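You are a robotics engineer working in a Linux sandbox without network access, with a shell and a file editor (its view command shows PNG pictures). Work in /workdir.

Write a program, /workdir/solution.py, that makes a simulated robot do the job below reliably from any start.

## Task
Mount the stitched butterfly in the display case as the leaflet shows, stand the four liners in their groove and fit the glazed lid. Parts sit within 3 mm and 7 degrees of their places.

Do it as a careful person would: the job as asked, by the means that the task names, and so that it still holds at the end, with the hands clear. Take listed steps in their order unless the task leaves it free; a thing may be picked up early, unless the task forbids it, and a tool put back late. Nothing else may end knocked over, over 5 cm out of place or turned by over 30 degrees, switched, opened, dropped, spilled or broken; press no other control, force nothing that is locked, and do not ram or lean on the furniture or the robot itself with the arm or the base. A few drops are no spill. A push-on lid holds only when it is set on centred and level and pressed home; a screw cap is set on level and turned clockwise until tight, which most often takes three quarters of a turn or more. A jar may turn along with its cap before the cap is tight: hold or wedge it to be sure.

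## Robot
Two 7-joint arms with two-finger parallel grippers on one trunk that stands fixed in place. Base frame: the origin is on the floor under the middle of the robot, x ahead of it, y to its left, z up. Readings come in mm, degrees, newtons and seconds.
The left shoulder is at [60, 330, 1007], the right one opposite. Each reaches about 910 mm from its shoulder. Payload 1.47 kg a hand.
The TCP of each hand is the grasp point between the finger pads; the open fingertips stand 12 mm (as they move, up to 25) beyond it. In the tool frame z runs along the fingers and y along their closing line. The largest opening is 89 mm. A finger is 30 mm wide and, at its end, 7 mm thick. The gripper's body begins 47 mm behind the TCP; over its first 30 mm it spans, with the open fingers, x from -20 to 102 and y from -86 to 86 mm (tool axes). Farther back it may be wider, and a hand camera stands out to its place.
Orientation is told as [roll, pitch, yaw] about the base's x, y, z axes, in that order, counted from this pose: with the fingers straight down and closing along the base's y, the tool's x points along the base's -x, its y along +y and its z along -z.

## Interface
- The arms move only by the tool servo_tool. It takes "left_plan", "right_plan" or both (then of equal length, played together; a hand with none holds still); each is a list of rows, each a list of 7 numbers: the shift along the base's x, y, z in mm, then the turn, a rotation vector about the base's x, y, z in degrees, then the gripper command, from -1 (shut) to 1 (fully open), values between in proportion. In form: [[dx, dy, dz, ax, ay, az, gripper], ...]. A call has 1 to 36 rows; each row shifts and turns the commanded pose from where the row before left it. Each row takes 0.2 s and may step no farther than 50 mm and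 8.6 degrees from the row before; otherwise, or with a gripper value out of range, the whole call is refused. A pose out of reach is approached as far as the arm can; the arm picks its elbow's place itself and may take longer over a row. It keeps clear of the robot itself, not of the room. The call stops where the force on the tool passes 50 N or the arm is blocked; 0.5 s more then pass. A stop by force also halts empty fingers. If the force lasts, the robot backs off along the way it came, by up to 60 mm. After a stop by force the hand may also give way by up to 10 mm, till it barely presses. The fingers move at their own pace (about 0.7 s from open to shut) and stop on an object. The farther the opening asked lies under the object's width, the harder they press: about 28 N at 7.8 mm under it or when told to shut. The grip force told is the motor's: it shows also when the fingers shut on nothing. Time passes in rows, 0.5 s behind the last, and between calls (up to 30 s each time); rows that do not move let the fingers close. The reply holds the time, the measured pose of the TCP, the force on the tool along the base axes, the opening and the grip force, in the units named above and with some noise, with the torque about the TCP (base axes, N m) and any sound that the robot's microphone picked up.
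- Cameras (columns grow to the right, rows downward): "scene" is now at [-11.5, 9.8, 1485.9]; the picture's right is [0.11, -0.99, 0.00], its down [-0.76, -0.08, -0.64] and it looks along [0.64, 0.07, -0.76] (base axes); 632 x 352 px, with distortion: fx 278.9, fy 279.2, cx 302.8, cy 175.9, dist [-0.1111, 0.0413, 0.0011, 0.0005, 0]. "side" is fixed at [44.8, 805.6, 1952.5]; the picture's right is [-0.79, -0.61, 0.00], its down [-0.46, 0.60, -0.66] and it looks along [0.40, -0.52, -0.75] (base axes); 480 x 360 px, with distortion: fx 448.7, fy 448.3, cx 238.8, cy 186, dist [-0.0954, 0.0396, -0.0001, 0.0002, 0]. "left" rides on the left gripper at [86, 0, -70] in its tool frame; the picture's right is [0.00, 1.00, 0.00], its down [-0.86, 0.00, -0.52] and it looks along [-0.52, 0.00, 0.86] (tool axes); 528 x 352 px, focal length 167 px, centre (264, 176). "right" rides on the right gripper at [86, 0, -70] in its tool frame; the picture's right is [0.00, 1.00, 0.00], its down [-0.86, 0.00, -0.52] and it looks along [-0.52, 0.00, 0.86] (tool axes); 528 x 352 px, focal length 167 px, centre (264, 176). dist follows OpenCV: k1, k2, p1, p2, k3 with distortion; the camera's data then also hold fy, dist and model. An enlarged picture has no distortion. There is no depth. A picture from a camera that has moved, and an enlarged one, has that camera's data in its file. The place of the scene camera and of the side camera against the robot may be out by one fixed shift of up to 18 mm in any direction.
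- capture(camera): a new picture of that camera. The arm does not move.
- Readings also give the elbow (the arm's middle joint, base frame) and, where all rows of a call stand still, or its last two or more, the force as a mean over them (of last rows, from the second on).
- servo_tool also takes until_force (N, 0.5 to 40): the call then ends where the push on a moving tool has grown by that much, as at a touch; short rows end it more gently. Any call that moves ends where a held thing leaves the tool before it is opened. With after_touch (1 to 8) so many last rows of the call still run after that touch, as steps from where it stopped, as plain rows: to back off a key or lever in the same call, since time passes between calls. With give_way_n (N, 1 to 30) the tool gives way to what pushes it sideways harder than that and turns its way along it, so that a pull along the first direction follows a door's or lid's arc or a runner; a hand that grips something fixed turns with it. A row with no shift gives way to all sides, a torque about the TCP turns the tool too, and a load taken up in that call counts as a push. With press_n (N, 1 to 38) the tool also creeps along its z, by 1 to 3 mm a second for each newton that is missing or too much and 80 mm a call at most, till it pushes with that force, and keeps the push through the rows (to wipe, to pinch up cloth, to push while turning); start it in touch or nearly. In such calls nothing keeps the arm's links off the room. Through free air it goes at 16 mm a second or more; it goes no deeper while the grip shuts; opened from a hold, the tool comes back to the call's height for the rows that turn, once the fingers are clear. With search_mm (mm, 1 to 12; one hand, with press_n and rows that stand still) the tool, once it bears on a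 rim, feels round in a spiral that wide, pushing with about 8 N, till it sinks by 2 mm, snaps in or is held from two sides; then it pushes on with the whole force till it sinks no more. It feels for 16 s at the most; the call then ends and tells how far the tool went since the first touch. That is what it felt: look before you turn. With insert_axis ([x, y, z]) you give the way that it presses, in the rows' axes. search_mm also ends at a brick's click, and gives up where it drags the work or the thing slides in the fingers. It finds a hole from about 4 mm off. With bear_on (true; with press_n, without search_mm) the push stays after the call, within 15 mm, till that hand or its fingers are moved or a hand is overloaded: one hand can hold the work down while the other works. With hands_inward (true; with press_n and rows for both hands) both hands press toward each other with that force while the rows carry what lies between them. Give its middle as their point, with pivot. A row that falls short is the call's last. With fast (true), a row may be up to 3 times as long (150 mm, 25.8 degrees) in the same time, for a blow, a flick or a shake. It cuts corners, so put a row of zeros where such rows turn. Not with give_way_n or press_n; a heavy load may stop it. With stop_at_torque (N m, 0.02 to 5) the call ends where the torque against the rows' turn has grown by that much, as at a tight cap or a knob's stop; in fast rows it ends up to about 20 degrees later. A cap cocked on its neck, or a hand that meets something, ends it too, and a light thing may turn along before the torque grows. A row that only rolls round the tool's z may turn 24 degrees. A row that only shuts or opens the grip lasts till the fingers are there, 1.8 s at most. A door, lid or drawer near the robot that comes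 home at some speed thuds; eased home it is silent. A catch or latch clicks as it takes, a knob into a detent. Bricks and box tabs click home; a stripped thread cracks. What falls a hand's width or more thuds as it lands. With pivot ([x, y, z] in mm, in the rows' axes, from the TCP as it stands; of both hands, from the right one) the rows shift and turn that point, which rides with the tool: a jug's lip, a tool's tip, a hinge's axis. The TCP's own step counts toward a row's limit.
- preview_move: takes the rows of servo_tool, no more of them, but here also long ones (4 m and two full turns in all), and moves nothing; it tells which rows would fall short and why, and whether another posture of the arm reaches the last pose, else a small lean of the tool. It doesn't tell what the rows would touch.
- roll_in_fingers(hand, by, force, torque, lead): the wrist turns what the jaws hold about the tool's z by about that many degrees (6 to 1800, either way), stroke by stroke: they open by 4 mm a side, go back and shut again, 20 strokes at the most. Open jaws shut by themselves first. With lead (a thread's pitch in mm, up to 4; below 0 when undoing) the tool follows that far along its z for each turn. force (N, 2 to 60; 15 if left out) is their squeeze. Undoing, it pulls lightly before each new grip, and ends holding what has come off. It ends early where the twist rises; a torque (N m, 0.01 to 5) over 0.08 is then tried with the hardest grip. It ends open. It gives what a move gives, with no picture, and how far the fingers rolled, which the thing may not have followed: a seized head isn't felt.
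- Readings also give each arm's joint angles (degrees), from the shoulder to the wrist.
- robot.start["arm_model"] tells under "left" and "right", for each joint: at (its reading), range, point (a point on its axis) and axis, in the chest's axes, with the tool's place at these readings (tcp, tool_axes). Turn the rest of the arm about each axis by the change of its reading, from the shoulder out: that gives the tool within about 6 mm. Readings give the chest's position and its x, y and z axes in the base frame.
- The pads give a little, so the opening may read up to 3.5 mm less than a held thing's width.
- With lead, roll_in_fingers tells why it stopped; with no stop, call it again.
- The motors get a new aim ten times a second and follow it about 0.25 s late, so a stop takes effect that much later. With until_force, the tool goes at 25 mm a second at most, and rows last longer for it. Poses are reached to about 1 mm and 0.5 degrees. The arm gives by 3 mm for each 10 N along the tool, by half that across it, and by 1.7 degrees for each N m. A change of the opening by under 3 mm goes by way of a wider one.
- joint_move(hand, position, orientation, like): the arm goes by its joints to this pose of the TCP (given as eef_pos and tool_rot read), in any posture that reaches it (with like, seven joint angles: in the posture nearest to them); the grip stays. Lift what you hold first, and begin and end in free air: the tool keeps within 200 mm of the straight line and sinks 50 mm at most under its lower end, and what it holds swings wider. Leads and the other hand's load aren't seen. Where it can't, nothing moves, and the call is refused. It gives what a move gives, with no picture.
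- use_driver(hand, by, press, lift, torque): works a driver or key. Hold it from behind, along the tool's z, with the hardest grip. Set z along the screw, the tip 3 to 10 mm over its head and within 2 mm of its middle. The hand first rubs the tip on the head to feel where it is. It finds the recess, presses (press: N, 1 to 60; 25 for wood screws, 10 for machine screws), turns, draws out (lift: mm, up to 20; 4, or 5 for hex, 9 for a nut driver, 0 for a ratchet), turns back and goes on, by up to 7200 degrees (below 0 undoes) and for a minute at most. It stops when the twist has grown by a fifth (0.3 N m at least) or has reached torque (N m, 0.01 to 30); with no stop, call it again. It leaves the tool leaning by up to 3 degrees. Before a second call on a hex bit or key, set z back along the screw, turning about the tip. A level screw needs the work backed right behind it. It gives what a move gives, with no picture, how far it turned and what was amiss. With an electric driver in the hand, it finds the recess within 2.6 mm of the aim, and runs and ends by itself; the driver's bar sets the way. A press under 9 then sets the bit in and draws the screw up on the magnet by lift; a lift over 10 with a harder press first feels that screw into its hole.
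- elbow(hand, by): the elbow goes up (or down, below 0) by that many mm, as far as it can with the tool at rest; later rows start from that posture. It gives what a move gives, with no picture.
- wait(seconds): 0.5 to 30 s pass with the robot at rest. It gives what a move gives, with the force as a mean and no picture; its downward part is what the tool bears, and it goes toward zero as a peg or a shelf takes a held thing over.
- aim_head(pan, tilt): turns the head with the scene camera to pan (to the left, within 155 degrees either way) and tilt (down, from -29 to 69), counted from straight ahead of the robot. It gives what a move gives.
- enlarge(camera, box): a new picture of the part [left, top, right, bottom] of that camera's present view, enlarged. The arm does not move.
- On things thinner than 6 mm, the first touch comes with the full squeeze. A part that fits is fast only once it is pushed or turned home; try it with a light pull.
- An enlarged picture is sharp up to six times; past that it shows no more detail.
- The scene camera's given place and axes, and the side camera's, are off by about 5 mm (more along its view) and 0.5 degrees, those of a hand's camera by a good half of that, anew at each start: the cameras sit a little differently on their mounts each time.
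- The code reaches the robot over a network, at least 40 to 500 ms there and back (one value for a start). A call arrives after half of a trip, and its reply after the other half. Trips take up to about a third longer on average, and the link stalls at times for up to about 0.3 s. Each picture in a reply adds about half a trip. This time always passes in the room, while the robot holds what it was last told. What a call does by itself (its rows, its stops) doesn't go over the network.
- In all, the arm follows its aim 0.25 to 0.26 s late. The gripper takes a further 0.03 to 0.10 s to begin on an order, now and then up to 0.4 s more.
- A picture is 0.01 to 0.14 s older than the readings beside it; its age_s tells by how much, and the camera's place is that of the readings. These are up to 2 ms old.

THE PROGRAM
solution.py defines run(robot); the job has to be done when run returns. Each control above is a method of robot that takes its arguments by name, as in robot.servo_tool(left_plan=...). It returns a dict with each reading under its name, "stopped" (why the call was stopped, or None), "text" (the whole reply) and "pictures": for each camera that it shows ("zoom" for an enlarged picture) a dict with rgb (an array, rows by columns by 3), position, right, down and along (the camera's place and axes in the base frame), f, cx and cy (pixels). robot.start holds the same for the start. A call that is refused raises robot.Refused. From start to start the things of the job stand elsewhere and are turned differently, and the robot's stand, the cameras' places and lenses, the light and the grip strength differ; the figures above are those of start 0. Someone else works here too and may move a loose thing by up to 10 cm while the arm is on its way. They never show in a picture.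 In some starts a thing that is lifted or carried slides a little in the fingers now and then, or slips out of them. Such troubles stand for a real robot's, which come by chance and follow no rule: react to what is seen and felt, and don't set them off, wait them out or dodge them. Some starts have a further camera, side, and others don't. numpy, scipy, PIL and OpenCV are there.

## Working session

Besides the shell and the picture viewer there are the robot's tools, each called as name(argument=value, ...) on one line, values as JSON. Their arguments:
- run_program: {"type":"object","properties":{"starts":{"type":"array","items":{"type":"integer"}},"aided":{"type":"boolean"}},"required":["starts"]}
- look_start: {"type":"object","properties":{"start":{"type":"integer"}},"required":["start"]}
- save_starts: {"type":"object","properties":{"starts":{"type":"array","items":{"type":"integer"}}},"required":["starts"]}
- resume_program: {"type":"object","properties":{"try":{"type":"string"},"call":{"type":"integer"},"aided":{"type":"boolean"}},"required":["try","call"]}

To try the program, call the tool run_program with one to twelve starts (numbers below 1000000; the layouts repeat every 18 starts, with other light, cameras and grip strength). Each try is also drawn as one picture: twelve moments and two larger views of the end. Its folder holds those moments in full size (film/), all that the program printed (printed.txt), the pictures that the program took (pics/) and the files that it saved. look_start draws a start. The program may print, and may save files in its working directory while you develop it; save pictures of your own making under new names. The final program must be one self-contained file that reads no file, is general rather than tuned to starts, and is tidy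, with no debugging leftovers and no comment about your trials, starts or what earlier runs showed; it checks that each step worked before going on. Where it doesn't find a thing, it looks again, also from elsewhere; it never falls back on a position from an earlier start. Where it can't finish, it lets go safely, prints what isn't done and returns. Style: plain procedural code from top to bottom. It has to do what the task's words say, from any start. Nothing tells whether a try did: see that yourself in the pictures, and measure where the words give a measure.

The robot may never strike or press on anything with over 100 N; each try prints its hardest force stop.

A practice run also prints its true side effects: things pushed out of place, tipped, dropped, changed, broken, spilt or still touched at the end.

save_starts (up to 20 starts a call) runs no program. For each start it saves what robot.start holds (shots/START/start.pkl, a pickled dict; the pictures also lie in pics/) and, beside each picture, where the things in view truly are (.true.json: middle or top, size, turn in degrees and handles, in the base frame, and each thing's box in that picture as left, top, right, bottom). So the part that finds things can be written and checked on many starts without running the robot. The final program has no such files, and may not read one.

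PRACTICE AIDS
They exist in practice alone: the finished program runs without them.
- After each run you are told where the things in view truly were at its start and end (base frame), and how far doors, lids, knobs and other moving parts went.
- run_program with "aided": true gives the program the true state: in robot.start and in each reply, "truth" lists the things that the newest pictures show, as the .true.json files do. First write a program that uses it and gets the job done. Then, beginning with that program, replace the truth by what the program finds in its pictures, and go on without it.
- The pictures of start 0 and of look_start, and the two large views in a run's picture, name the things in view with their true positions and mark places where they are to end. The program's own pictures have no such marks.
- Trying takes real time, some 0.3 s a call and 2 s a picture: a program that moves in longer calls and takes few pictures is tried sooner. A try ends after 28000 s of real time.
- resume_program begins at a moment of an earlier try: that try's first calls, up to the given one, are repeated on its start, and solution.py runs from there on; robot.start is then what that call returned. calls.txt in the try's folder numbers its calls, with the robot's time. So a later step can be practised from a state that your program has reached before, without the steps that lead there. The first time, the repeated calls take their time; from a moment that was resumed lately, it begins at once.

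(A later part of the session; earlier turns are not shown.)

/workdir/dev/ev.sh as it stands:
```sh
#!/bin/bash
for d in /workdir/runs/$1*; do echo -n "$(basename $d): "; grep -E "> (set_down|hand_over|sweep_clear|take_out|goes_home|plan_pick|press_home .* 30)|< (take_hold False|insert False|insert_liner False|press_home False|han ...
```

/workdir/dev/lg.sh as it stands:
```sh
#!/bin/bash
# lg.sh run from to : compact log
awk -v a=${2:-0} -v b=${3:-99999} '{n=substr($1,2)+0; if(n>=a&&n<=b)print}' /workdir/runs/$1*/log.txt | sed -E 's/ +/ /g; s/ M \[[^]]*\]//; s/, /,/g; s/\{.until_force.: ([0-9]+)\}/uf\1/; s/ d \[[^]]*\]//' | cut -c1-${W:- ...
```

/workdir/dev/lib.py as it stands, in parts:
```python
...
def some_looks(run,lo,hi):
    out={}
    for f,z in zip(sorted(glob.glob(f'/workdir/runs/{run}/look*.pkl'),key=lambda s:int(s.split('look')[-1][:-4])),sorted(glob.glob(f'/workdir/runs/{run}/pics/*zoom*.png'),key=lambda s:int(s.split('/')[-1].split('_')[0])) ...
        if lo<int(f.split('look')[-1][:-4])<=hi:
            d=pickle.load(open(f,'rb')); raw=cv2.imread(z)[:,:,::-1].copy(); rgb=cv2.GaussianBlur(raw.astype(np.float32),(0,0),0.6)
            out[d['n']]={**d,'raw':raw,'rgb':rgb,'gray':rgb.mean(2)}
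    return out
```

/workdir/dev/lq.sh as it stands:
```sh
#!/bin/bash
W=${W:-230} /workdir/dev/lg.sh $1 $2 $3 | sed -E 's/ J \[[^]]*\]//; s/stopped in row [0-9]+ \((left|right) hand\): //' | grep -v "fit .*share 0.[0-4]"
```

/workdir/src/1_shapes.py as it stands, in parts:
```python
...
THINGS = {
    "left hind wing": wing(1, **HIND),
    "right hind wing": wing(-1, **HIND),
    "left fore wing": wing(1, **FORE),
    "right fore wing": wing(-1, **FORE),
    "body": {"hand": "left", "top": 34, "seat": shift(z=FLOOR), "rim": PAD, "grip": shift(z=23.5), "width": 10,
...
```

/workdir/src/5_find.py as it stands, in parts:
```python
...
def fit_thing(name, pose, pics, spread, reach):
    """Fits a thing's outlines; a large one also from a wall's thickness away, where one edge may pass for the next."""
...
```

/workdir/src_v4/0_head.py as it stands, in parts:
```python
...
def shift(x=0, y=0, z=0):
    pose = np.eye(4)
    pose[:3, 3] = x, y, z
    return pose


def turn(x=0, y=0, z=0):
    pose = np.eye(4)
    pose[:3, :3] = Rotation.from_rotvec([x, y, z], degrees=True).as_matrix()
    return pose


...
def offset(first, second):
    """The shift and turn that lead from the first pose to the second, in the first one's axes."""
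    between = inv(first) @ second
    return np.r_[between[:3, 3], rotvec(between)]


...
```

run_program(starts=[505,512,513,514,515,516,517,518,519,520,521,522])

```text
start 505: the program ran to its end; ended at 760 s after 531 calls; force stops 0; side effects: none; picture: runs/038_start505/film.png
truly, at the start (base frame, mm): display case middle [737.0, -51.0, 756.0], turned -89.0 degrees; hind wing middle [540.0, 151.0, 755.0], turned -94.0 degrees; fore wing middle [633.0, 160.0, 759.0], turned -94.0 degrees; hind wing middle [548.0, 283.0, 755.0], turned -94.0 degrees; fore wing middle [639.0, 262.0, 759.0], turned -94.0 degrees; butterfly body middle [547.0, 217.0, 763.0], turned -94.0 degrees; long liner middle [613.0, -69.0, 763.0], turned -90.0 degrees; long liner middle [577.0, -69.0, 763.0], turned -90.0 degrees; short liner middle [541.0, -69.0, 763.0], turned -90.0 degrees; short liner middle [505.0, -69.0, 763.0], turned -90.0 degrees; glazed lid middle [617.0, -308.0, 754.0], turned 100.0 degrees; liner block middle [559.0, -69.0, 747.0], turned -90.0 degrees; wing board middle [590.0, 214.0, 747.0], turned -94.0 degrees
truly, at the end (base frame, mm): display case middle [735.0, -53.0, 756.0], turned -89.0 degrees; hind wing middle [715.0, -29.0, 755.0], turned -89.0 degrees; fore wing middle [758.0, -16.0, 759.0], turned -89.0 degrees; hind wing middle [716.0, -78.0, 755.0], turned -89.0 degrees; fore wing middle [759.0, -89.0, 759.0], turned -89.0 degrees; butterfly body middle [732.0, -54.0, 763.0], turned -89.0 degrees; long liner middle [801.0, -53.0, 763.0], turned -89.0 degrees; long liner middle [668.0, -55.0, 763.0], turned -89.0 degrees; short liner middle [733.0, 29.0, 763.0], turned 1.0 degrees; short liner middle [736.0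, -135.0, 763.0], turned 1.0 degrees; glazed lid middle [735.0, -53.0, 786.0], turned 91.0 degrees; wing board middle [590.0, 214.0, 747.0], turned -94.0 degrees
calls 531 real 933 sim 759.7 mounted 10

start 512: the program ran to its end; ended at 900 s after 579 calls; force stops 0; side effects: none; picture: runs/038_start512/film.png
truly, at the start (base frame, mm): display case middle [680.0, -1.0, 756.0], turned -87.0 degrees; hind wing middle [512.0, 220.0, 755.0], turned -90.0 degrees; fore wing middle [605.0, 235.0, 759.0], turned -90.0 degrees; hind wing middle [513.0, 352.0, 755.0], turned -90.0 degrees; fore wing middle [605.0, 337.0, 759.0], turned -90.0 degrees; butterfly body middle [516.0, 286.0, 763.0], turned -90.0 degrees; long liner middle [558.0, 4.0, 763.0], turned -90.0 degrees; long liner middle [522.0, 4.0, 763.0], turned -90.0 degrees; short liner middle [486.0, 4.0, 763.0], turned -90.0 degrees; short liner middle [450.0, 4.0, 763.0], turned -90.0 degrees; glazed lid middle [539.0, -251.0, 754.0], turned -111.0 degrees; wing board middle [559.0, 286.0, 747.0], turned -90.0 degrees; liner block middle [504.0, 4.0, 747.0], turned -90.0 degrees; embroidery hoop middle [754.0, 288.0, 744.0], turned -20.0 degrees; lint roller middle [710.0, 510.0, 766.0], turned -85.0 degrees; sponge middle [800.0, 460.0, 756.0]
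truly, at the end (base frame, mm): display case middle [679.0, -7.0, 756.0], turned -86.0 degrees; hind wing middle [657.0, 17.0, 755.0], turned -86.0 degrees; fore wing middle [700.0, 31.0, 759.0], turned -86.0 degrees; hind wing middle [661.0, -32.0, 755.0], turned -87.0 degrees; fore wing middle [705.0, -42.0, 759.0], turned -87.0 degrees; butterfly body middle [676.0, -7.0, 763.0], turned -86.0 degrees; long liner middle [746.0, -3.0, 763.0], turned -87.0 degrees; long liner middle [612.0, -11.0, 763.0], turned -86.0 degrees; short liner middle [673.0, 75.0, 763.0], turned 4.0 degrees; short liner middle [683.0, -89.0, 763.0], turned 4.0 degrees; glazed lid middle [679.0, -7.0, 786.0], turned -86.0 degrees; wing board middle [559.0, 289.0, 747.0], turned -90.0 degrees; lint roller middle [710.0, 510.0, 766.0], turned -85.0 degrees
calls 579 real 1064 sim 900.3 mounted 10

start 513: the program ran to its end; ended at 1039 s after 600 calls; force stops 0; side effects: none; picture: runs/038_start513/film.png
truly, at the start (base frame, mm): display case middle [625.0, -63.0, 756.0], turned -88.0 degrees; hind wing middle [449.0, 141.0, 755.0], turned -91.0 degrees; fore wing middle [612.0, 134.0, 753.0], turned 3.0 degrees; hind wing middle [452.0, 273.0, 755.0], turned -91.0 degrees; fore wing middle [544.0, 256.0, 759.0], turned -91.0 degrees; butterfly body middle [454.0, 207.0, 763.0], turned -91.0 degrees; long liner middle [510.0, -35.0, 763.0], turned -89.0 degrees; long liner middle [474.0, -36.0, 763.0], turned -89.0 degrees; short liner middle [438.0, -36.0, 763.0], turned -89.0 degrees; short liner middle [402.0, -37.0, 763.0], turned -89.0 degrees; glazed lid middle [467.0, -296.0, 754.0], turned -93.0 degrees; wing board middle [497.0, 206.0, 747.0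], turned -91.0 degrees; embroidery hoop middle [704.0, 238.0, 744.0], turned -20.0 degrees; liner block middle [456.0, -36.0, 747.0], turned -89.0 degrees; lint roller middle [660.0, 460.0, 766.0], turned -85.0 degrees; sponge middle [750.0, 410.0, 756.0]
truly, at the end (base frame, mm): display case middle [623.0, -70.0, 756.0], turned -88.0 degrees; hind wing middle [602.0, -46.0, 755.0], turned -88.0 degrees; fore wing middle [645.0, -33.0, 759.0], turned -88.0 degrees; hind wing middle [604.0, -96.0, 755.0], turned -87.0 degrees; fore wing middle [647.0, -106.0, 759.0], turned -87.0 degrees; butterfly body middle [620.0, -71.0, 763.0], turned -88.0 degrees; long liner middle [689.0, -67.0, 763.0], turned -88.0 degrees; long liner middle [556.0, -73.0, 763.0], turned -88.0 degrees; short liner middle [619.0, 11.0, 763.0], turned 3.0 degrees; short liner middle [626.0, -152.0, 763.0], turned 3.0 degrees; glazed lid middle [623.0, -69.0, 786.0], turned -87.0 degrees; wing board middle [496.0, 206.0, 747.0], turned -92.0 degrees; lint roller middle [660.0, 460.0, 766.0], turned -85.0 degrees
calls 600 real 1165 sim 1038.8 mounted 10

start 514: the program ran to its end; ended at 856 s after 484 calls; force stops 0; side effects: none; picture: runs/038_start514/film.png
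truly, at the start (base frame, mm): display case middle [672.0, 67.0, 756.0], turned -91.0 degrees; hind wing middle [483.0, 244.0, 755.0], turned -96.0 degrees; fore wing middle [576.0, 250.0, 759.0], turned -96.0 degrees; hind wing middle [496.0, 376.0, 755.0], turned -96.0 degrees; fore wing middle [586.0, 352.0, 759.0], turned -96.0 degrees; butterfly body middle [667.0, 278.0, 757.0], turned -174.0 degrees; long liner middle [562.0, 65.0, 763.0], turned -90.0 degrees; long liner middle [526.0, 65.0, 763.0], turned -90.0 degrees; short liner middle [490.0, 65.0, 763.0], turned -90.0 degrees; short liner middle [454.0, 65.0, 763.0], turned -90.0 degrees; glazed lid middle [547.0, -166.0, 754.0], turned 99.0 degrees; wing board middle [536.0, 306.0, 747.0], turned -96.0 degrees; liner block middle [508.0, 65.0, 747.0], turned -90.0 degrees; embroidery hoop middle [754.0, 339.0, 744.0], turned -20.0 degrees; lint roller middle [710.0, 560.0, 766.0], turned -85.0 degrees
truly, at the end (base frame, mm): display case middle [669.0, 63.0, 756.0], turned -92.0 degrees; hind wing middle [650.0, 88.0, 755.0], turned -91.0 degrees; fore wing middle [694.0, 99.0, 759.0], turned -92.0 degrees; hind wing middle [649.0, 39.0, 755.0], turned -92.0 degrees; fore wing middle [692.0, 26.0, 759.0], turned -92.0 degrees; butterfly body middle [666.0, 63.0, 763.0], turned -92.0 degrees; long liner middle [736.0, 62.0, 763.0], turned -92.0 degrees; long liner middle [603.0, 65.0, 763.0], turned -92.0 degrees; short liner middle [672.0, 145.0, 763.0], turned -2.0 degrees; short liner middle [667.0, -18.0, 763.0], turned -2.0 degrees; glazed lid middle [670.0, 64.0, 786.0], turned 88.0 degrees; wing board middle [535.0, 306.0, 747.0], turned -96.0 degrees; lint roller middle [710.0, 560.0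, 766.0], turned -85.0 degrees
calls 484 real 957 sim 855.8 mounted 10

start 515: the program ran to its end; ended at 803 s after 485 calls; force stops 0; side effects: none; picture: runs/038_start515/film.png
truly, at the start (base frame, mm): display case middle [778.0, -49.0, 756.0], turned -90.0 degrees; hind wing middle [599.0, 139.0, 755.0], turned -90.0 degrees; fore wing middle [755.0, 143.0, 753.0], turned -119.0 degrees; hind wing middle [599.0, 271.0, 755.0], turned -90.0 degrees; fore wing middle [691.0, 256.0, 759.0], turned -90.0 degrees; butterfly body middle [602.0, 205.0, 763.0], turned -90.0 degrees; long liner middle [662.0, -35.0, 763.0], turned -90.0 degrees; long liner middle [626.0, -35.0, 763.0], turned -90.0 degrees; short liner middle [590.0, -35.0, 763.0], turned -90.0 degrees; short liner middle [554.0, -35.0, 763.0], turned -90.0 degrees; glazed lid middle [639.0, -360.0, 754.0], turned -97.0 degrees; wing board middle [645.0, 205.0, 747.0], turned -90.0 degrees; liner block middle [608.0, -35.0, 747.0], turned -90.0 degrees
truly, at the end (base frame, mm): display case middle [775.0, -61.0, 756.0], turned -90.0 degrees; hind wing middle [756.0, -36.0, 755.0], turned -90.0 degrees; fore wing middle [799.0, -24.0, 759.0], turned -89.0 degrees; hind wing middle [756.0, -85.0, 755.0], turned -90.0 degrees; fore wing middle [799.0, -97.0, 759.0], turned -90.0 degrees; butterfly body middle [772.0, -61.0, 763.0], turned -90.0 degrees; long liner middle [842.0, -60.0, 763.0], turned -90.0 degrees; long liner middle [709.0, -61.0, 763.0], turned -90.0 degrees; short liner middle [774.0, 21.0, 763.0], turned 0.0 degrees; short liner middle [776.0, -142.0, 763.0], turned 0.0 degrees; glazed lid middle [776.0, -61.0, 786.0], turned -89.0 degrees
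truly, parts that move: top drawer unit drawer slides from 0 (shut) to 455 (open) mm: 0 at the start, 0 to 0 on the way, 0 at the end
calls 485 real 955 sim 802.6 mounted 10

start 516: the program ran to its end; ended at 682 s after 488 calls; force stops 0; side effects: none; picture: runs/038_start516/film.png
truly, at the start (base frame, mm): display case middle [637.0, -35.0, 756.0], turned -90.0 degrees; hind wing middle [436.0, 135.0, 755.0], turned -91.0 degrees; fore wing middle [619.0, 128.0, 753.0], turned 163.0 degrees; hind wing middle [438.0, 267.0, 755.0], turned -91.0 degrees; fore wing middle [530.0, 251.0, 759.0], turned -91.0 degrees; butterfly body middle [441.0, 201.0, 763.0], turned -91.0 degrees; long liner middle [508.0, -32.0, 763.0], turned -95.0 degrees; long liner middle [472.0, -29.0, 763.0], turned -95.0 degrees; short liner middle [436.0, -26.0, 763.0], turned -95.0 degrees; short liner middle [401.0, -23.0, 763.0], turned -95.0 degrees; glazed lid middle [472.0, -268.0, 754.0], turned -157.0 degrees; liner block middle [454.0, -28.0, 747.0], turned -95.0 degrees; wing board middle [484.0, 200.0, 747.0], turned -91.0 degrees; butterfly leaflet middle [830.0, -35.0, 873.0], turned -90.0 degrees
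truly, at the end (base frame, mm): display case middle [637.0, -43.0, 756.0], turned -90.0 degrees; hind wing middle [617.0, -18.0, 755.0], turned -88.0 degrees; fore wing middle [660.0, -6.0, 759.0], turned -90.0 degrees; hind wing middle [617.0, -67.0, 755.0], turned -90.0 degrees; fore wing middle [660.0, -79.0, 759.0], turned -88.0 degrees; butterfly body middle [634.0, -43.0, 763.0], turned -90.0 degrees; long liner middle [703.0, -43.0, 763.0], turned -90.0 degrees; long liner middle [570.0, -43.0, 763.0], turned -90.0 degrees; short liner middle [636.0, 39.0, 763.0], turned 0.0 degrees; short liner middle [636.0, -124.0, 763.0], turned 0.0 degrees; glazed lid middle [637.0, -42.0, 786.0], turned -90.0 degrees; wing board middle [484.0, 200.0, 747.0], turned -91.0 degrees; lint roller middle [660.0, 460.0, 766.0], turned -85.0 degrees
calls 488 real 882 sim 681.6 mounted 10

start 517: the program ran to its end; ended at 755 s after 493 calls; force stops 0; side effects: none; picture: runs/038_start517/film.png
truly, at the start (base frame, mm): display case middle [783.0, -65.0, 756.0], turned -90.0 degrees; hind wing middle [602.0, 104.0, 755.0], turned -80.0 degrees; fore wing middle [690.0, 135.0, 759.0], turned -80.0 degrees; hind wing middle [580.0, 234.0, 755.0], turned -80.0 degrees; fore wing middle [673.0, 236.0, 759.0], turned -80.0 degrees; butterfly body middle [576.0, 40.0, 757.0], turned 69.0 degrees; long liner middle [662.0, -85.0, 763.0], turned -90.0 degrees; long liner middle [626.0, -85.0, 763.0], turned -90.0 degrees; short liner middle [590.0, -85.0, 763.0], turned -90.0 degrees; short liner middle [554.0, -85.0, 763.0], turned -90.0 degrees; glazed lid middle [647.0, -336.0, 754.0], turned 77.0 degrees; wing board middle [636.0, 177.0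, 747.0], turned -80.0 degrees; liner block middle [608.0, -85.0, 747.0], turned -90.0 degrees
truly, at the end (base frame, mm): display case middle [783.0, -68.0, 756.0], turned -90.0 degrees; hind wing middle [763.0, -43.0, 755.0], turned -90.0 degrees; fore wing middle [806.0, -31.0, 759.0], turned -90.0 degrees; hind wing middle [763.0, -92.0, 755.0], turned -90.0 degrees; fore wing middle [806.0, -104.0, 759.0], turned -90.0 degrees; butterfly body middle [780.0, -68.0, 763.0], turned -90.0 degrees; long liner middle [849.0, -67.0, 763.0], turned -90.0 degrees; long liner middle [716.0, -68.0, 763.0], turned -90.0 degrees; short liner middle [782.0, 14.0, 763.0], turned 0.0 degrees; short liner middle [783.0, -149.0, 763.0], turned 0.0 degrees; glazed lid middle [783.0, -67.0, 786.0], turned 90.0 degrees
truly, parts that move: top drawer unit drawer slides from 0 (shut) to 455 (open) mm: 0 at the start, 0 to 0 on the way, 0 at the end
calls 493 real 901 sim 754.7 mounted 10

start 518: the program ran to its end; ended at 679 s after 472 calls; force stops 0; side effects: none; picture: runs/038_start518/film.png
truly, at the start (base frame, mm): display case middle [725.0, 82.0, 756.0], turned -90.0 degrees; hind wing middle [543.0, 243.0, 755.0], turned -91.0 degrees; fore wing middle [716.0, 261.0, 753.0], turned 0.0 degrees; hind wing middle [545.0, 375.0, 755.0], turned -91.0 degrees; fore wing middle [637.0, 360.0, 759.0], turned -91.0 degrees; butterfly body middle [547.0, 309.0, 763.0], turned -91.0 degrees; long liner middle [612.0, 65.0, 763.0], turned -90.0 degrees; long liner middle [576.0, 65.0, 763.0], turned -90.0 degrees; short liner middle [540.0, 65.0, 763.0], turned -90.0 degrees; short liner middle [504.0, 65.0, 763.0], turned -90.0 degrees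; glazed lid middle [594.0, -196.0, 754.0], turned -102.0 degrees; liner block middle [558.0, 65.0, 747.0], turned -90.0 degrees; wing board middle [590.0, 309.0, 747.0], turned -91.0 degrees
truly, at the end (base frame, mm): display case middle [725.0, 79.0, 756.0], turned -90.0 degrees; hind wing middle [706.0, 103.0, 755.0], turned -90.0 degrees; fore wing middle [749.0, 115.0, 759.0], turned -91.0 degrees; hind wing middle [706.0, 54.0, 755.0], turned -90.0 degrees; fore wing middle [749.0, 42.0, 759.0], turned -91.0 degrees; butterfly body middle [723.0, 79.0, 763.0], turned -89.0 degrees; long liner middle [792.0, 78.0, 763.0], turned -90.0 degrees; long liner middle [659.0, 79.0, 763.0], turned -90.0 degrees; short liner middle [725.0, 161.0, 763.0], turned 0.0 degrees; short liner middle [725.0, -3.0, 763.0], turned 0.0 degrees; glazed lid middle [726.0, 79.0, 786.0], turned -90.0 degrees; wing board middle [590.0, 308.0, 747.0], turned -91.0 degrees
calls 472 real 848 sim 678.6 mounted 10

start 519: the program ran to its end; ended at 1025 s after 661 calls; force stops 0; side effects: none; picture: runs/038_start519/film.png
truly, at the start (base frame, mm): display case middle [573.0, 121.0, 756.0], turned -88.0 degrees; hind wing middle [381.0, 274.0, 755.0], turned -88.0 degrees; fore wing middle [473.0, 292.0, 759.0], turned -88.0 degrees; hind wing middle [378.0, 406.0, 755.0], turned -88.0 degrees; fore wing middle [470.0, 394.0, 759.0], turned -88.0 degrees; butterfly body middle [568.0, 305.0, 757.0], turned 53.0 degrees; long liner middle [460.0, 113.0, 763.0], turned -90.0 degrees; long liner middle [424.0, 113.0, 763.0], turned -90.0 degrees; short liner middle [388.0, 113.0, 763.0], turned -90.0 degrees; short liner middle [352.0, 113.0, 763.0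], turned -90.0 degrees; glazed lid middle [476.0, -174.0, 754.0], turned 88.0 degrees; liner block middle [406.0, 113.0, 747.0], turned -90.0 degrees; wing board middle [426.0, 342.0, 747.0], turned -88.0 degrees; butterfly leaflet middle [780.0, 117.0, 873.0], turned -90.0 degrees; embroidery hoop middle [654.0, 388.0, 744.0], turned -20.0 degrees; lint roller middle [610.0, 610.0, 766.0], turned -85.0 degrees
truly, at the end (base frame, mm): display case middle [573.0, 118.0, 756.0], turned -88.0 degrees; hind wing middle [552.0, 142.0, 755.0], turned -87.0 degrees; fore wing middle [595.0, 156.0, 759.0], turned -88.0 degrees; hind wing middle [554.0, 93.0, 755.0], turned -88.0 degrees; fore wing middle [598.0, 83.0, 759.0], turned -87.0 degrees; butterfly body middle [570.0, 118.0, 763.0], turned -87.0 degrees; long liner middle [640.0, 121.0, 763.0], turned -88.0 degrees; long liner middle [506.0, 115.0, 763.0], turned -88.0 degrees; short liner middle [570.0, 200.0, 763.0], turned 2.0 degrees; short liner middle [576.0, 37.0, 763.0], turned 2.0 degrees; glazed lid middle [573.0, 119.0, 786.0], turned 93.0 degrees; wing board middle [426.0, 342.0, 747.0], turned -88.0 degrees; lint roller middle [610.0, 610.0, 766.0], turned -85.0 degrees; embroidery hoop middle [654.0, 388.0, 744.0], turned -20.0 degrees; liner block middle [402.0, 113.0, 747.0], turned -89.0 degrees; pattern sheet middle [640.0, -635.0, 740.0]
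calls 661 real 1263 sim 1024.7 mounted 10

start 520: the program ran to its end; ended at 984 s after 656 calls; force stops 0; side effects: none; picture: runs/038_start520/film.png
truly, at the start (base frame, mm): display case middle [678.0, 19.0, 756.0], turned -91.0 degrees; hind wing middle [484.0, 209.0, 755.0], turned -92.0 degrees; fore wing middle [666.0, 169.0, 753.0], turned -27.0 degrees; hind wing middle [490.0, 341.0, 755.0], turned -92.0 degrees; fore wing middle [581.0, 322.0, 759.0], turned -92.0 degrees; butterfly body middle [490.0, 275.0, 763.0], turned -92.0 degrees; long liner middle [561.0, -49.0, 763.0], turned -93.0 degrees; long liner middle [525.0, -47.0, 763.0], turned -93.0 degrees; short liner middle [489.0, -44.0, 763.0], turned -93.0 degrees; short liner middle [453.0, -42.0, 763.0], turned -93.0 degrees; glazed lid middle [559.0, -323.0, 754.0], turned -178.0 degrees; wing board middle [533.0, 273.0, 747.0], turned -92.0 degrees; liner block middle [507.0, -46.0, 747.0], turned -93.0 degrees; embroidery hoop middle [754.0, 288.0, 744.0], turned -20.0 degrees
truly, at the end (base frame, mm): display case middle [676.0, 16.0, 756.0], turned -92.0 degrees; hind wing middle [657.0, 41.0, 755.0], turned -92.0 degrees; fore wing middle [701.0, 52.0, 759.0], turned -92.0 degrees; hind wing middle [656.0, -8.0, 755.0], turned -93.0 degrees; fore wing middle [698.0, -22.0, 759.0], turned -92.0 degrees; butterfly body middle [673.0, 16.0, 763.0], turned -91.0 degrees; long liner middle [743.0, 13.0, 763.0], turned -92.0 degrees; long liner middle [609.0, 18.0, 763.0], turned -92.0 degrees; short liner middle [678.0, 98.0, 763.0], turned -2.0 degrees; short liner middle [674.0, -66.0, 763.0], turned -2.0 degrees; glazed lid middle [677.0,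 16.0, 786.0], turned -92.0 degrees; wing board middle [533.0, 273.0, 747.0], turned -92.0 degrees; lint roller middle [710.0, 510.0, 766.0], turned -85.0 degrees
calls 656 real 1137 sim 983.8 mounted 10

start 521: the program ran to its end; ended at 766 s after 510 calls; force stops 0; side effects: none; picture: runs/038_start521/film.png
truly, at the start (base frame, mm): display case middle [580.0, 3.0, 756.0], turned -92.0 degrees; hind wing middle [392.0, 189.0, 755.0], turned -86.0 degrees; fore wing middle [483.0, 210.0, 759.0], turned -86.0 degrees; hind wing middle [383.0, 321.0, 755.0], turned -86.0 degrees; fore wing middle [476.0, 312.0, 759.0], turned -86.0 degrees; butterfly body middle [567.0, 249.0, 757.0], turned -130.0 degrees; long liner middle [466.0, 19.0, 763.0], turned -88.0 degrees; long liner middle [430.0, 18.0, 763.0], turned -88.0 degrees; short liner middle [394.0, 17.0, 763.0], turned -88.0 degrees; short liner middle [358.0, 16.0, 763.0], turned -88.0 degrees; glazed lid middle [440.0, -256.0, 754.0], turned 51.0 degrees; wing board middle [434.0, 258.0, 747.0], turned -86.0 degrees; embroidery hoop middle [654.0, 288.0, 744.0], turned -20.0 degrees; lint roller middle [610.0, 510.0, 766.0], turned -85.0 degrees; liner block middle [412.0, 18.0, 747.0], turned -88.0 degrees; sponge middle [700.0, 460.0, 756.0]
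truly, at the end (base frame, mm): display case middle [578.0, -8.0, 756.0], turned -93.0 degrees; hind wing middle [559.0, 18.0, 755.0], turned -92.0 degrees; fore wing middle [603.0, 28.0, 759.0], turned -93.0 degrees; hind wing middle [557.0, -32.0, 755.0], turned -93.0 degrees; fore wing middle [600.0, -46.0, 759.0], turned -91.0 degrees; butterfly body middle [575.0, -8.0, 763.0], turned -93.0 degrees; long liner middle [645.0, -10.0, 763.0], turned -92.0 degrees; long liner middle [511.0, -5.0, 763.0], turned -93.0 degrees; short liner middle [581.0, 74.0, 763.0], turned -2.0 degrees; short liner middle [574.0, -89.0, 763.0], turned -3.0 degrees; glazed lid middle [578.0, -8.0, 786.0], turned 88.0 degrees; wing board middle [434.0, 258.0, 747.0], turned -86.0 degrees; lint roller middle [610.0, 510.0, 766.0], turned -85.0 degrees; embroidery hoop middle [654.0, 288.0, 744.0], turned -20.0 degrees; sponge middle [700.0, 460.0, 756.0]
calls 510 real 969 sim 766.3 mounted 10

start 522: the program ran to its end; ended at 829 s after 580 calls; force stops 0; side effects: none; picture: runs/038_start522/film.png
truly, at the start (base frame, mm): display case middle [782.0, 17.0, 756.0], turned -92.0 degrees; hind wing middle [571.0, 218.0, 755.0], turned -106.0 degrees; fore wing middle [664.0, 208.0, 759.0], turned -106.0 degrees; hind wing middle [607.0, 346.0, 755.0], turned -106.0 degrees; fore wing middle [692.0, 306.0, 759.0], turned -106.0 degrees; butterfly body middle [751.0, 273.0, 745.0], turned 165.0 degrees; long liner middle [663.0, 25.0, 763.0], turned -90.0 degrees; long liner middle [627.0, 25.0, 763.0], turned -90.0 degrees; short liner middle [591.0, 24.0, 763.0], turned -90.0 degrees; short liner middle [555.0, 24.0, 763.0], turned -90.0 degrees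; glazed lid middle [633.0, -229.0, 754.0], turned -155.0 degrees; liner block middle [609.0, 25.0, 747.0], turned -90.0 degrees
truly, at the end (base frame, mm): display case middle [782.0, 15.0, 756.0], turned -92.0 degrees; hind wing middle [764.0, 41.0, 755.0], turned -92.0 degrees; fore wing middle [807.0, 51.0, 759.0], turned -92.0 degrees; hind wing middle [762.0, -8.0, 755.0], turned -92.0 degrees; fore wing middle [805.0, -22.0, 759.0], turned -93.0 degrees; butterfly body middle [780.0, 15.0, 763.0], turned -92.0 degrees; long liner middle [849.0, 13.0, 763.0], turned -92.0 degrees; long liner middle [716.0, 18.0, 763.0], turned -92.0 degrees; short liner middle [785.0, 97.0, 763.0], turned -2.0 degrees; short liner middle [779.0, -66.0, 763.0], turned -2.0 degrees; glazed lid middle [783.0, 16.0, 786.0], turned -92.0 degrees; wing board middle [634.0, 269.0, 747.0], turned -106.0 degrees
truly, parts that move: top drawer unit drawer slides from 0 (shut) to 455 (open) mm: 0 at the start, 0 to 0 on the way, 0 at the end
calls 580 real 1024 sim 829.2 mounted 10
```

```bash
cd /workdir/dev; ./ev.sh 038
```

```text
038_start505: 48 take_hold False;447 press_home body;
038_start512: 294 press_home Lhind;297 press_home Lfore;393 SLIP;393 set_down Lliner;402 plan_pick Lliner;410 SLIP;410 set_down Lliner;419 plan_pick Lliner;446 insert_liner False;
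038_start513: 183 insert False;184 set_down Lhind;212 plan_pick Lhind;
038_start514: 
038_start515: 229 plan_pick body;
038_start516: 
038_start517: 
038_start518: 
038_start519: 317 insert False;318 set_down body;342 plan_pick body;351 hand_over body;364 hand_over body;460 SLIP;460 set_down near;469 plan_pick near;491 insert_liner False;
038_start520: 292 press_home body;464 press_home body;493 take_out body;499 plan_pick body;508 hand_over body;522 hand_over body;536 set_down body;548 plan_pick body;
038_start521: 483 goes_home lid;483 press_home lid R30;
038_start522: 233 plan_pick body;243 hand_over body;256 hand_over body;324 press_home Rhind;327 press_home Rfore;448 SLIP;448 set_down Rliner;457 plan_pick Rliner;
```

```bash
cd /workdir/dev; W=150 ./lq.sh 038_start520 270 500 | grep -E "is_seated body|fit body|identify_body|press_home body" -A0 -n | head -5 >/dev/null; python3 - <<'EOF'
import re
for run in ('038_start520','038_start505'):
    L=open(f'/workdir/runs/{run}/log.txt').read().split('\n')
    for l in L:
        if '> is_seated' in l: nm=l
        if '< is_seated' in l and 'body' in nm or '< identify_body' in l: print(run[-3:],re.sub(' +',' ',l))
EOF
W=150 ./lq.sh 038_start521 462 484 | grep -E "feel|is_seated|lid|insert"; W=160 ./lq.sh 038_start513 128 184 | grep -v "fit case" | grep -v " l [13] " | head -50
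```

```text
520 [113] < identify_body [body,(493.5,273.8,747.4|-92.7,0.0)] 
520 [266] < is_seated True [ 0.39 -0.35 -0. 0. -0.88 -0.01]
520 [285] < is_seated False [ 4.29 0.23 0.21 -0.01 -8.68 -0.13]
520 [292] < is_seated False [ 4.7 0.28 0.31 0.02 -9.79 0.01]
520 [314] < is_seated True [ 0.94 0.14 -0.06 -0. -2.08 -0.23]
520 [456] < is_seated False [ 4.17 0.12 0.15 -0.01 -8.58 -0.15]
520 [464] < is_seated False [ 3.39 0.09 0.18 0.02 -7.27 -0.05]
520 [486] < is_seated False [ 4.68 -0.09 0.24 -0. -9.61 -0.09]
520 [493] < is_seated False [ 5.82 -0.24 0.53 -0.01 -12.38 -0.01]
520 [499] < identify_body [body,(587.4,-64.2,746.5|-93.1,0.0)] 
520 [548] < identify_body [body,(493.2,273.1,747.9|-92.9,0.0)] 
520 [578] < is_seated True [-0.18 -0.37 -0. 0. -0.88 0.63]
520 [597] < is_seated True [ 0.58 0.12 -0.05 -0. -1.84 0.59]
505 [106] < identify_body [body,(549.9,215.7,747.0|-93.7,0.0)] 
505 [273] < is_seated True [-0.01 -0.56 -0.01 0. 0.28 -0.12]
505 [292] < is_seated True [ 1.99 -0.22 0.04 -0.02 -3.9 -0.19]
505 [439] < is_seated False [ 2.78 -0.18 0.01 0. -5.52 -0.11]
505 [447] < is_seated False [ 4.24 -0.37 0.26 0. -8.83 -0.15]
505 [469] < is_seated True [ 1.93 -0.26 -0.03 0.01 -3.74 -0.1 ]
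[462] < insert True 
[464] > press_home lid right
[464] > feel right (620.5,-12.0,800.2|-3.0,0.0) 15 9
[466] < feel -0.40 
[466] > feel right (549.6,82.1,800.2|-2.7,0.0) 15 9
[468] < feel -0.30 
[468] > feel right (540.7,-98.7,800.2|-2.8,0.0) 15 9
[470] < feel -0.20 
[470] > feel right (469.7,-4.6,800.2|-2.8,0.0) 15 9
[472] < feel -0.20 
[473] > is_seated lid right
[477] < is_seated False [ 1.6 -1.83 0. 0. 0. -0.08]
[477] > find_loose_lid
[483] fit lid [479,481,483] (546.0,-7.4,772.0|-92.8,0.4) share 0.67
[483] fit lid [479,481,483] (546.0,-7.4,772.0|-92.8,0.4) share 0.67
[483] fit lid [479,481,483] (546.0,-7.4,772.0|-92.8,0.4) share 0.91
[483] fit lid [479,481,483] (546.0,-7.4,772.0|-92.8,0.4) share 0.67
[483] fit lid [479,481,483] (546.0,-7.4,772.0|-92.8,0.4) share 0.67
[483] fit lid [479,481,483] (546.0,-7.4,772.0|-92.8,0.4) share 0.91
[483] fit lid [479,481,483] (546.0,-7.4,772.0|-92.8,0.4) share 0.67
[483] fit lid [479,481,483] (546.0,-7.4,772.0|-92.8,0.4) share 0.67
[483] fit lid [479,481,483] (546.0,-7.4,772.0|-92.8,0.4) share 0.91
[483] < find_loose_lid (546.0,-7.4,772.0|-92.8,0.4) 
[483] > goes_home lid
[483] > press_home lid right 30
[483] > feel right (622.4,-10.4,800.2|-20.2,0.0) 15 30
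[128] < identify_wing [right fore wing,(543.6,255.5,747.1|-92.4,0.4)] 
[128] > find_part [body]
[129] . l 5 [ 68. -68.5 114.3] g89 (604.8,188.2,965.2|-89.8,17.9) F [-0.4,-0.4,0.4] w 88.5 0.1
[130] > identify_body (590.4,178.6,740.1|-95.0,0.0) pic
[131] . l 6 [ -90.3 12.1 -131.3] g89 (514.4,200.7,834.7|-106.3,14.0) F [0.2,0.8,-0.3] w 88.5 0.1
[133] . l 4 [ 68.1 -19.9 12.1] g89 (581.5,180.8,847.1|-105.9,4.2) F [0.0,0.8,0.6] w 88.5 0.1
[134] > identify_body (564.4,254.6,740.1|-70.0,0.0) pic
[135] . l 10 [-82.1 30.3 -13.2] g89 (499.5,211.3,833.9|-53.3,13.9) F [0.0,0.3,0.1] w 88.5 0.1
[137] . l 4 [56.7 42. 12.9] g89 (555.8,252.9,847.3|-53.4,4.0) F [-0.5,0.8,0.2] w 88.5 0.1
[138] > identify_body (514.4,54.6,740.1|-10.0,0.0) pic
[139] . l 18 [ -62.5 -126.9 -13.4] g89 (494.2,126.0,832.4|-166.9,13.9) F [0.2,0.3,0.2] w 88.5 0.0
[141] . l 4 [ 15.3 -68.8 14.4] g89 (509.6,58.5,846.0|-166.8,4.2) F [0.9,-0.5,0.4] w 88.5 0.0
[143] . l 15 [207.7 158.9 72.5] g89 (714.6,215.2,919.4|-70.1,4.9) F [-0.4,-0.3,1.0] w 88.5 0.2
[144] > identify_body (608.4,184.6,740.1|-90.0,0.0) pic
[145] . l 9 [-187.6 -12. -85.5] g89 (528.8,205.4,834.9|-105.4,14.0) F [0.3,-0.3,0.3] w 88.5 0.0
[147] . l 4 [ 66.4 -20.8 11.9] g89 (593.6,184.7,847.0|-105.4,4.0) F [-0.8,-0.5,0.4] w 88.5 0.1
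[148] > identify_body (566.4,260.6,740.1|-60.0,0.0) pic
[149] . l 10 [-97.9 30.6 -13.1] g89 (498.0,213.4,833.4|-52.6,13.7) F [0.4,0.4,-0.4] w 88.5 0.1
[151] . l 4 [54.1 44.6 13.4] g89 (550.6,257.7,845.7|-52.7,3.9) F [0.7,-0.3,-0.3] w 88.5 0.0
[152] > identify_body (848.4,112.6,740.1|-160.0,0.0) pic
[153] . l 16 [232.8 -76.6 -11.8] g89 (783.9,181.2,835.4|-150.8,14.2) F [0.7,-0.3,-0.1] w 88.5 0.1
[155] . l 4 [-39.6 -39.4 11.4] g89 (745.2,142.9,845.7|-150.7,4.1) F [0.9,1.8,-0.6] w 88.5 0.4
[157] . l 4 [-53.4 -29.3 72.8] g89 (690.2,113.4,919.6|-160.0,4.9) F [-0.6,1.8,-0.5] w 88.5 0.2
[158] > identify_body (598.4,214.6,740.1|-95.0,0.0) pic
[159] . l 12 [-171.7 124.3 -85.7] g89 (519.0,236.3,833.0|-101.8,13.7) F [0.3,-0.1,-0.8] w 88.5 0.1
[161] . l 4 [ 68.8 -12.6 13.8] g89 (586.8,223.0,847.6|-101.2,4.1) F [-0.6,-0.2,0.0] w 88.5 0.1
[162] > identify_body (814.4,76.6,740.1|-10.0,0.0) pic
[163] . l 10 [190.1 -73.6 -13.7] g89 (778.2,149.6,834.5|-153.5,14.5) F [-1.2,0.7,2.4] w 88.5 0.1
[165] . l 4 [-41.5 -39.5 12.3] g89 (741.9,118.7,849.1|-152.5,5.1) F [-1.0,9.5,3.4] w 88.5 0.0
[166] > identify_body (466.4,198.6,740.1|-45.0,0.0) pic
[167] . l 15 [-353.6 51.5 -15.2] g89 (382.6,162.1,830.6|-63.0,12.3) F [-0.4,-0.6,0.1] w 88.5 0.0
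[169] . l 4 [68.4 40.8 16.2] g89 (451.4,202.5,847.2|-62.5,4.1) F [0.2,0.2,0.3] w 88.5 0.1
[170] < identify_body [body,(457.3,207.7,748.4|-91.2,0.0)] 
[170] > mount left hind wing
[170] > pick_up left hind wing
[170] > take_hold left hind wing left (-0.9,5.2,35.8|-8.5,0.0) 35 True
[171] . l 8 [ 4.2 -60.3 -44.1] g48 (457.2,142.4,803.3|-99.6,0.7) F [0.0,0.2,-0.2] w 48.6 0.0
[175] . l 5 [ -0.1 0.2 -15.7] g48 uf5 (454.9,142.6,782.4|-99.5,0.4) F [0.1,0.3,-0.9] w 48.6 0.1
[176] < take_hold True 
[176] > lift_out left hind wing left (1.7,-5.1,-35.9|8.5,0.0)
[177] . l 5 [ 0. 0. 14.] g26 (455.0,142.2,796.0|-99.5,0.4) F [-0.1,0.1,0.0] w 35.0 27.6
[178] . wait t 326.4
[179] < lift_out True 
[179] < pick_up [left,(1.7,-5.1,-35.9|8.5,0.0)] 
[179] > insert left hind wing left (1.7,-5.1,-35.9|8.5,0.0)
[179] > hover left hind wing left (1.7,-5.1,-35.9|8.5,0.0) (-24.8,-18.8,14.0|0.0,0.0)
[180] . l 17 [ 170.2 -176.9 20. ] g26 (624.6,-35.2,816.2|-105.2,0.1) F [-1.0,-0.5,0.2] w 35.0 26.9
[183] < hover None 
[183] < insert False 
[184] . l 2 [ 0. 0. 20.] g26 (625.6,-35.2,835.9|-105.1,0.1) F [0.9,0.9,-0.8] w 35.0 27.5
```

```bash
cd /workdir/dev; W=150 ./lq.sh 038_start513 44 128 | grep -E "slide|find_large|fit case|identify|calibrate|sight_in|find_part" | head -60;  W=150 ./lq.sh 038_start513 181 206 | grep -E "slide|find_large|fit case|identify|calibrate|sight_in|find_part" | head -20
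```

```text
[44] > slide case [right] [[(-50.0,-75.0,46.8|90.0,0.0),10],[(-50.0,-75.0,46.8|-90.0,0.0),10],[(0.0,-75.0,46.8|90.0,0.0),10]] [(614.3,-70.2,740.1|-87.
[46] fit case [46] (625.4,-62.6,740.1|-87.8,0.0) share 0.89
[46] fit case [46] (625.7,-74.9,740.1|-87.9,0.0) share 0.52
[53] fit case [53] (563.4,-70.9,740.1|-87.4,0.0) share 0.91
[53] > calibrate left case
[65] fit case [58] (565.7,-67.4,740.1|-87.8,0.0) share 0.96
[65] > find_large case left [563.44 -70.86 754.1 ]
[67] fit case [67] (634.4,-61.0,738.3|-96.9,0.0) share 0.98
[67] < find_large (634.4,-61.0,738.3|-96.9,0.0) 
[75] fit case [69] (635.6,-61.7,740.1|-96.6,0.0) share 0.98
[75] fit case [71] (635.6,-61.7,740.1|-96.6,0.0) share 1.00
[75] fit case [73] (635.6,-61.8,740.1|-96.6,0.0) share 0.99
[75] fit case [75] (635.6,-61.7,740.1|-96.6,0.0) share 0.99
[75] > calibrate_head
[78] fit case [78] (635.6,-61.7,740.1|-96.6,0.0) share 0.96
[78] > find_parts
[78] > find_large board left [664.43 186.59 740.1 ]
[80] < find_large (497.2,206.7,740.1|-91.2,0.0) 
[80] > find_part [left hind wing,right hind wing]
[84] > identify_wing [left hind wing,right hind wing] (760.4,360.6,740.1|-145.0,0.0)
[88] > identify_wing [left hind wing,right hind wing] (478.4,258.6,740.1|-30.0,0.0)
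[92] < identify_wing [right hind wing,(453.6,273.9,746.6|-90.6,0.2)] 
[92] > find_part [left hind wing]
[97] > identify_wing [left hind wing] (760.4,360.6,740.1|-145.0,0.0)
[101] > identify_wing [left hind wing] (476.4,254.6,740.1|-45.0,0.0)
[108] > identify_wing [left hind wing] (740.4,346.6,740.1|-180.0,0.0)
[112] > identify_wing [left hind wing] (470.4,138.6,740.1|-180.0,0.0)
[116] < identify_wing [left hind wing,(450.8,142.0,747.3|-91.0,0.7)] 
[116] > find_part [left fore wing,right fore wing]
[118] > identify_wing [left fore wing,right fore wing] (612.4,134.6,740.1|-45.0,0.0)
[122] < identify_wing [left fore wing,(611.5,133.8,741.3|3.8,0.4)] 
[122] > find_part [right fore wing]
[124] > identify_wing [right fore wing] (542.4,256.6,740.1|-35.0,0.0)
[128] < identify_wing [right fore wing,(543.6,255.5,747.1|-92.4,0.4)] 
[128] > find_part [body]
[190] > find_large case left [564.34 -70.18 740.1 ]
[192] fit case [192] (613.8,-68.2,740.1|-88.6,0.0) share 0.95
[192] < find_large (613.8,-68.2,740.1|-88.6,0.0) 
[192] > slide case pic [[(-50.0,-75.0,46.8|90.0,0.0),10],[(-50.0,-75.0,46.8|-90.0,0.0),10],[(0.0,-75.0,46.8|90.0,0.0),10]] [(603.8,-70.2,740.1|-87.9,0
[194] fit case [194] (614.2,-68.2,740.1|-88.6,0.0) share 0.93
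[201] fit case [201] (564.4,-70.5,740.1|-87.5,0.0) share 1.00
[201] > find_part [left hind wing]
```

```bash
cd /workdir/dev; python3 - <<'EOF'
from lib import *
import re
def P(s):
    x,y,z,h,l=map(float,re.split('[,|]',s)); return shift(x,y,z)@turn(z=h)
R=[]
for d in sorted(glob.glob('/workdir/runs/03[3478]*')):
    run=d.split('/')[-1]; L=open(d+'/log.txt').read().split('\n')
    for i,l in enumerate(L):
        m=re.match(r'\[(\d+)\] +> is_seated body',l)
        if m:
            n=int(m.group(1)); case=P(re.search(r'\(([^)]*)\)',L[i+1]).group(1)); ls=some_looks(run,n+1,n+2)
            if not ls: continue
            p=ls[n+2]; seat=case@THINGS['body']['seat']; o=[]
            for sp in ([3,3,0,0,3,3],[3,3,0,0,0,3],[0.5,3,0,0,6,3]):
                q,s=fit_thing('body',seat,[p],sp,10); e=offset(seat,q); o+= [s,norm(e[:3]),norm(e[3:])]
            R.append((run,n,np.array(o)))
A=np.array([r[2] for r in R]); print(len(A)); print(np.percentile(A,[0,5,50,95,100],0))
for k in range(3): print(k,((A[:,3*k]<0.52)|(A[:,3*k+1]>2.5)|(A[:,3*k+2]>5)).sum())
for r in R:
    if r[2][3]<0.52 or r[2][4]>2: print(r)
EOF
```

```text
149
[[ 0.73  0.03  0.03  0.79  0.01  0.    0.78  0.03  0.02]
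 [ 0.8   0.16  0.11  0.84  0.11  0.02  0.85  0.07  0.15]
 [ 0.93  0.5   0.8   0.95  0.35  0.18  0.95  0.4   0.74]
 [ 0.97  4.03  8.18  0.97  1.36  0.9   0.97  1.59  1.88]
 [ 1.    5.95 12.37  1.    1.91  1.28  1.    2.18  3.15]]
0 14
1 0
2 0
```

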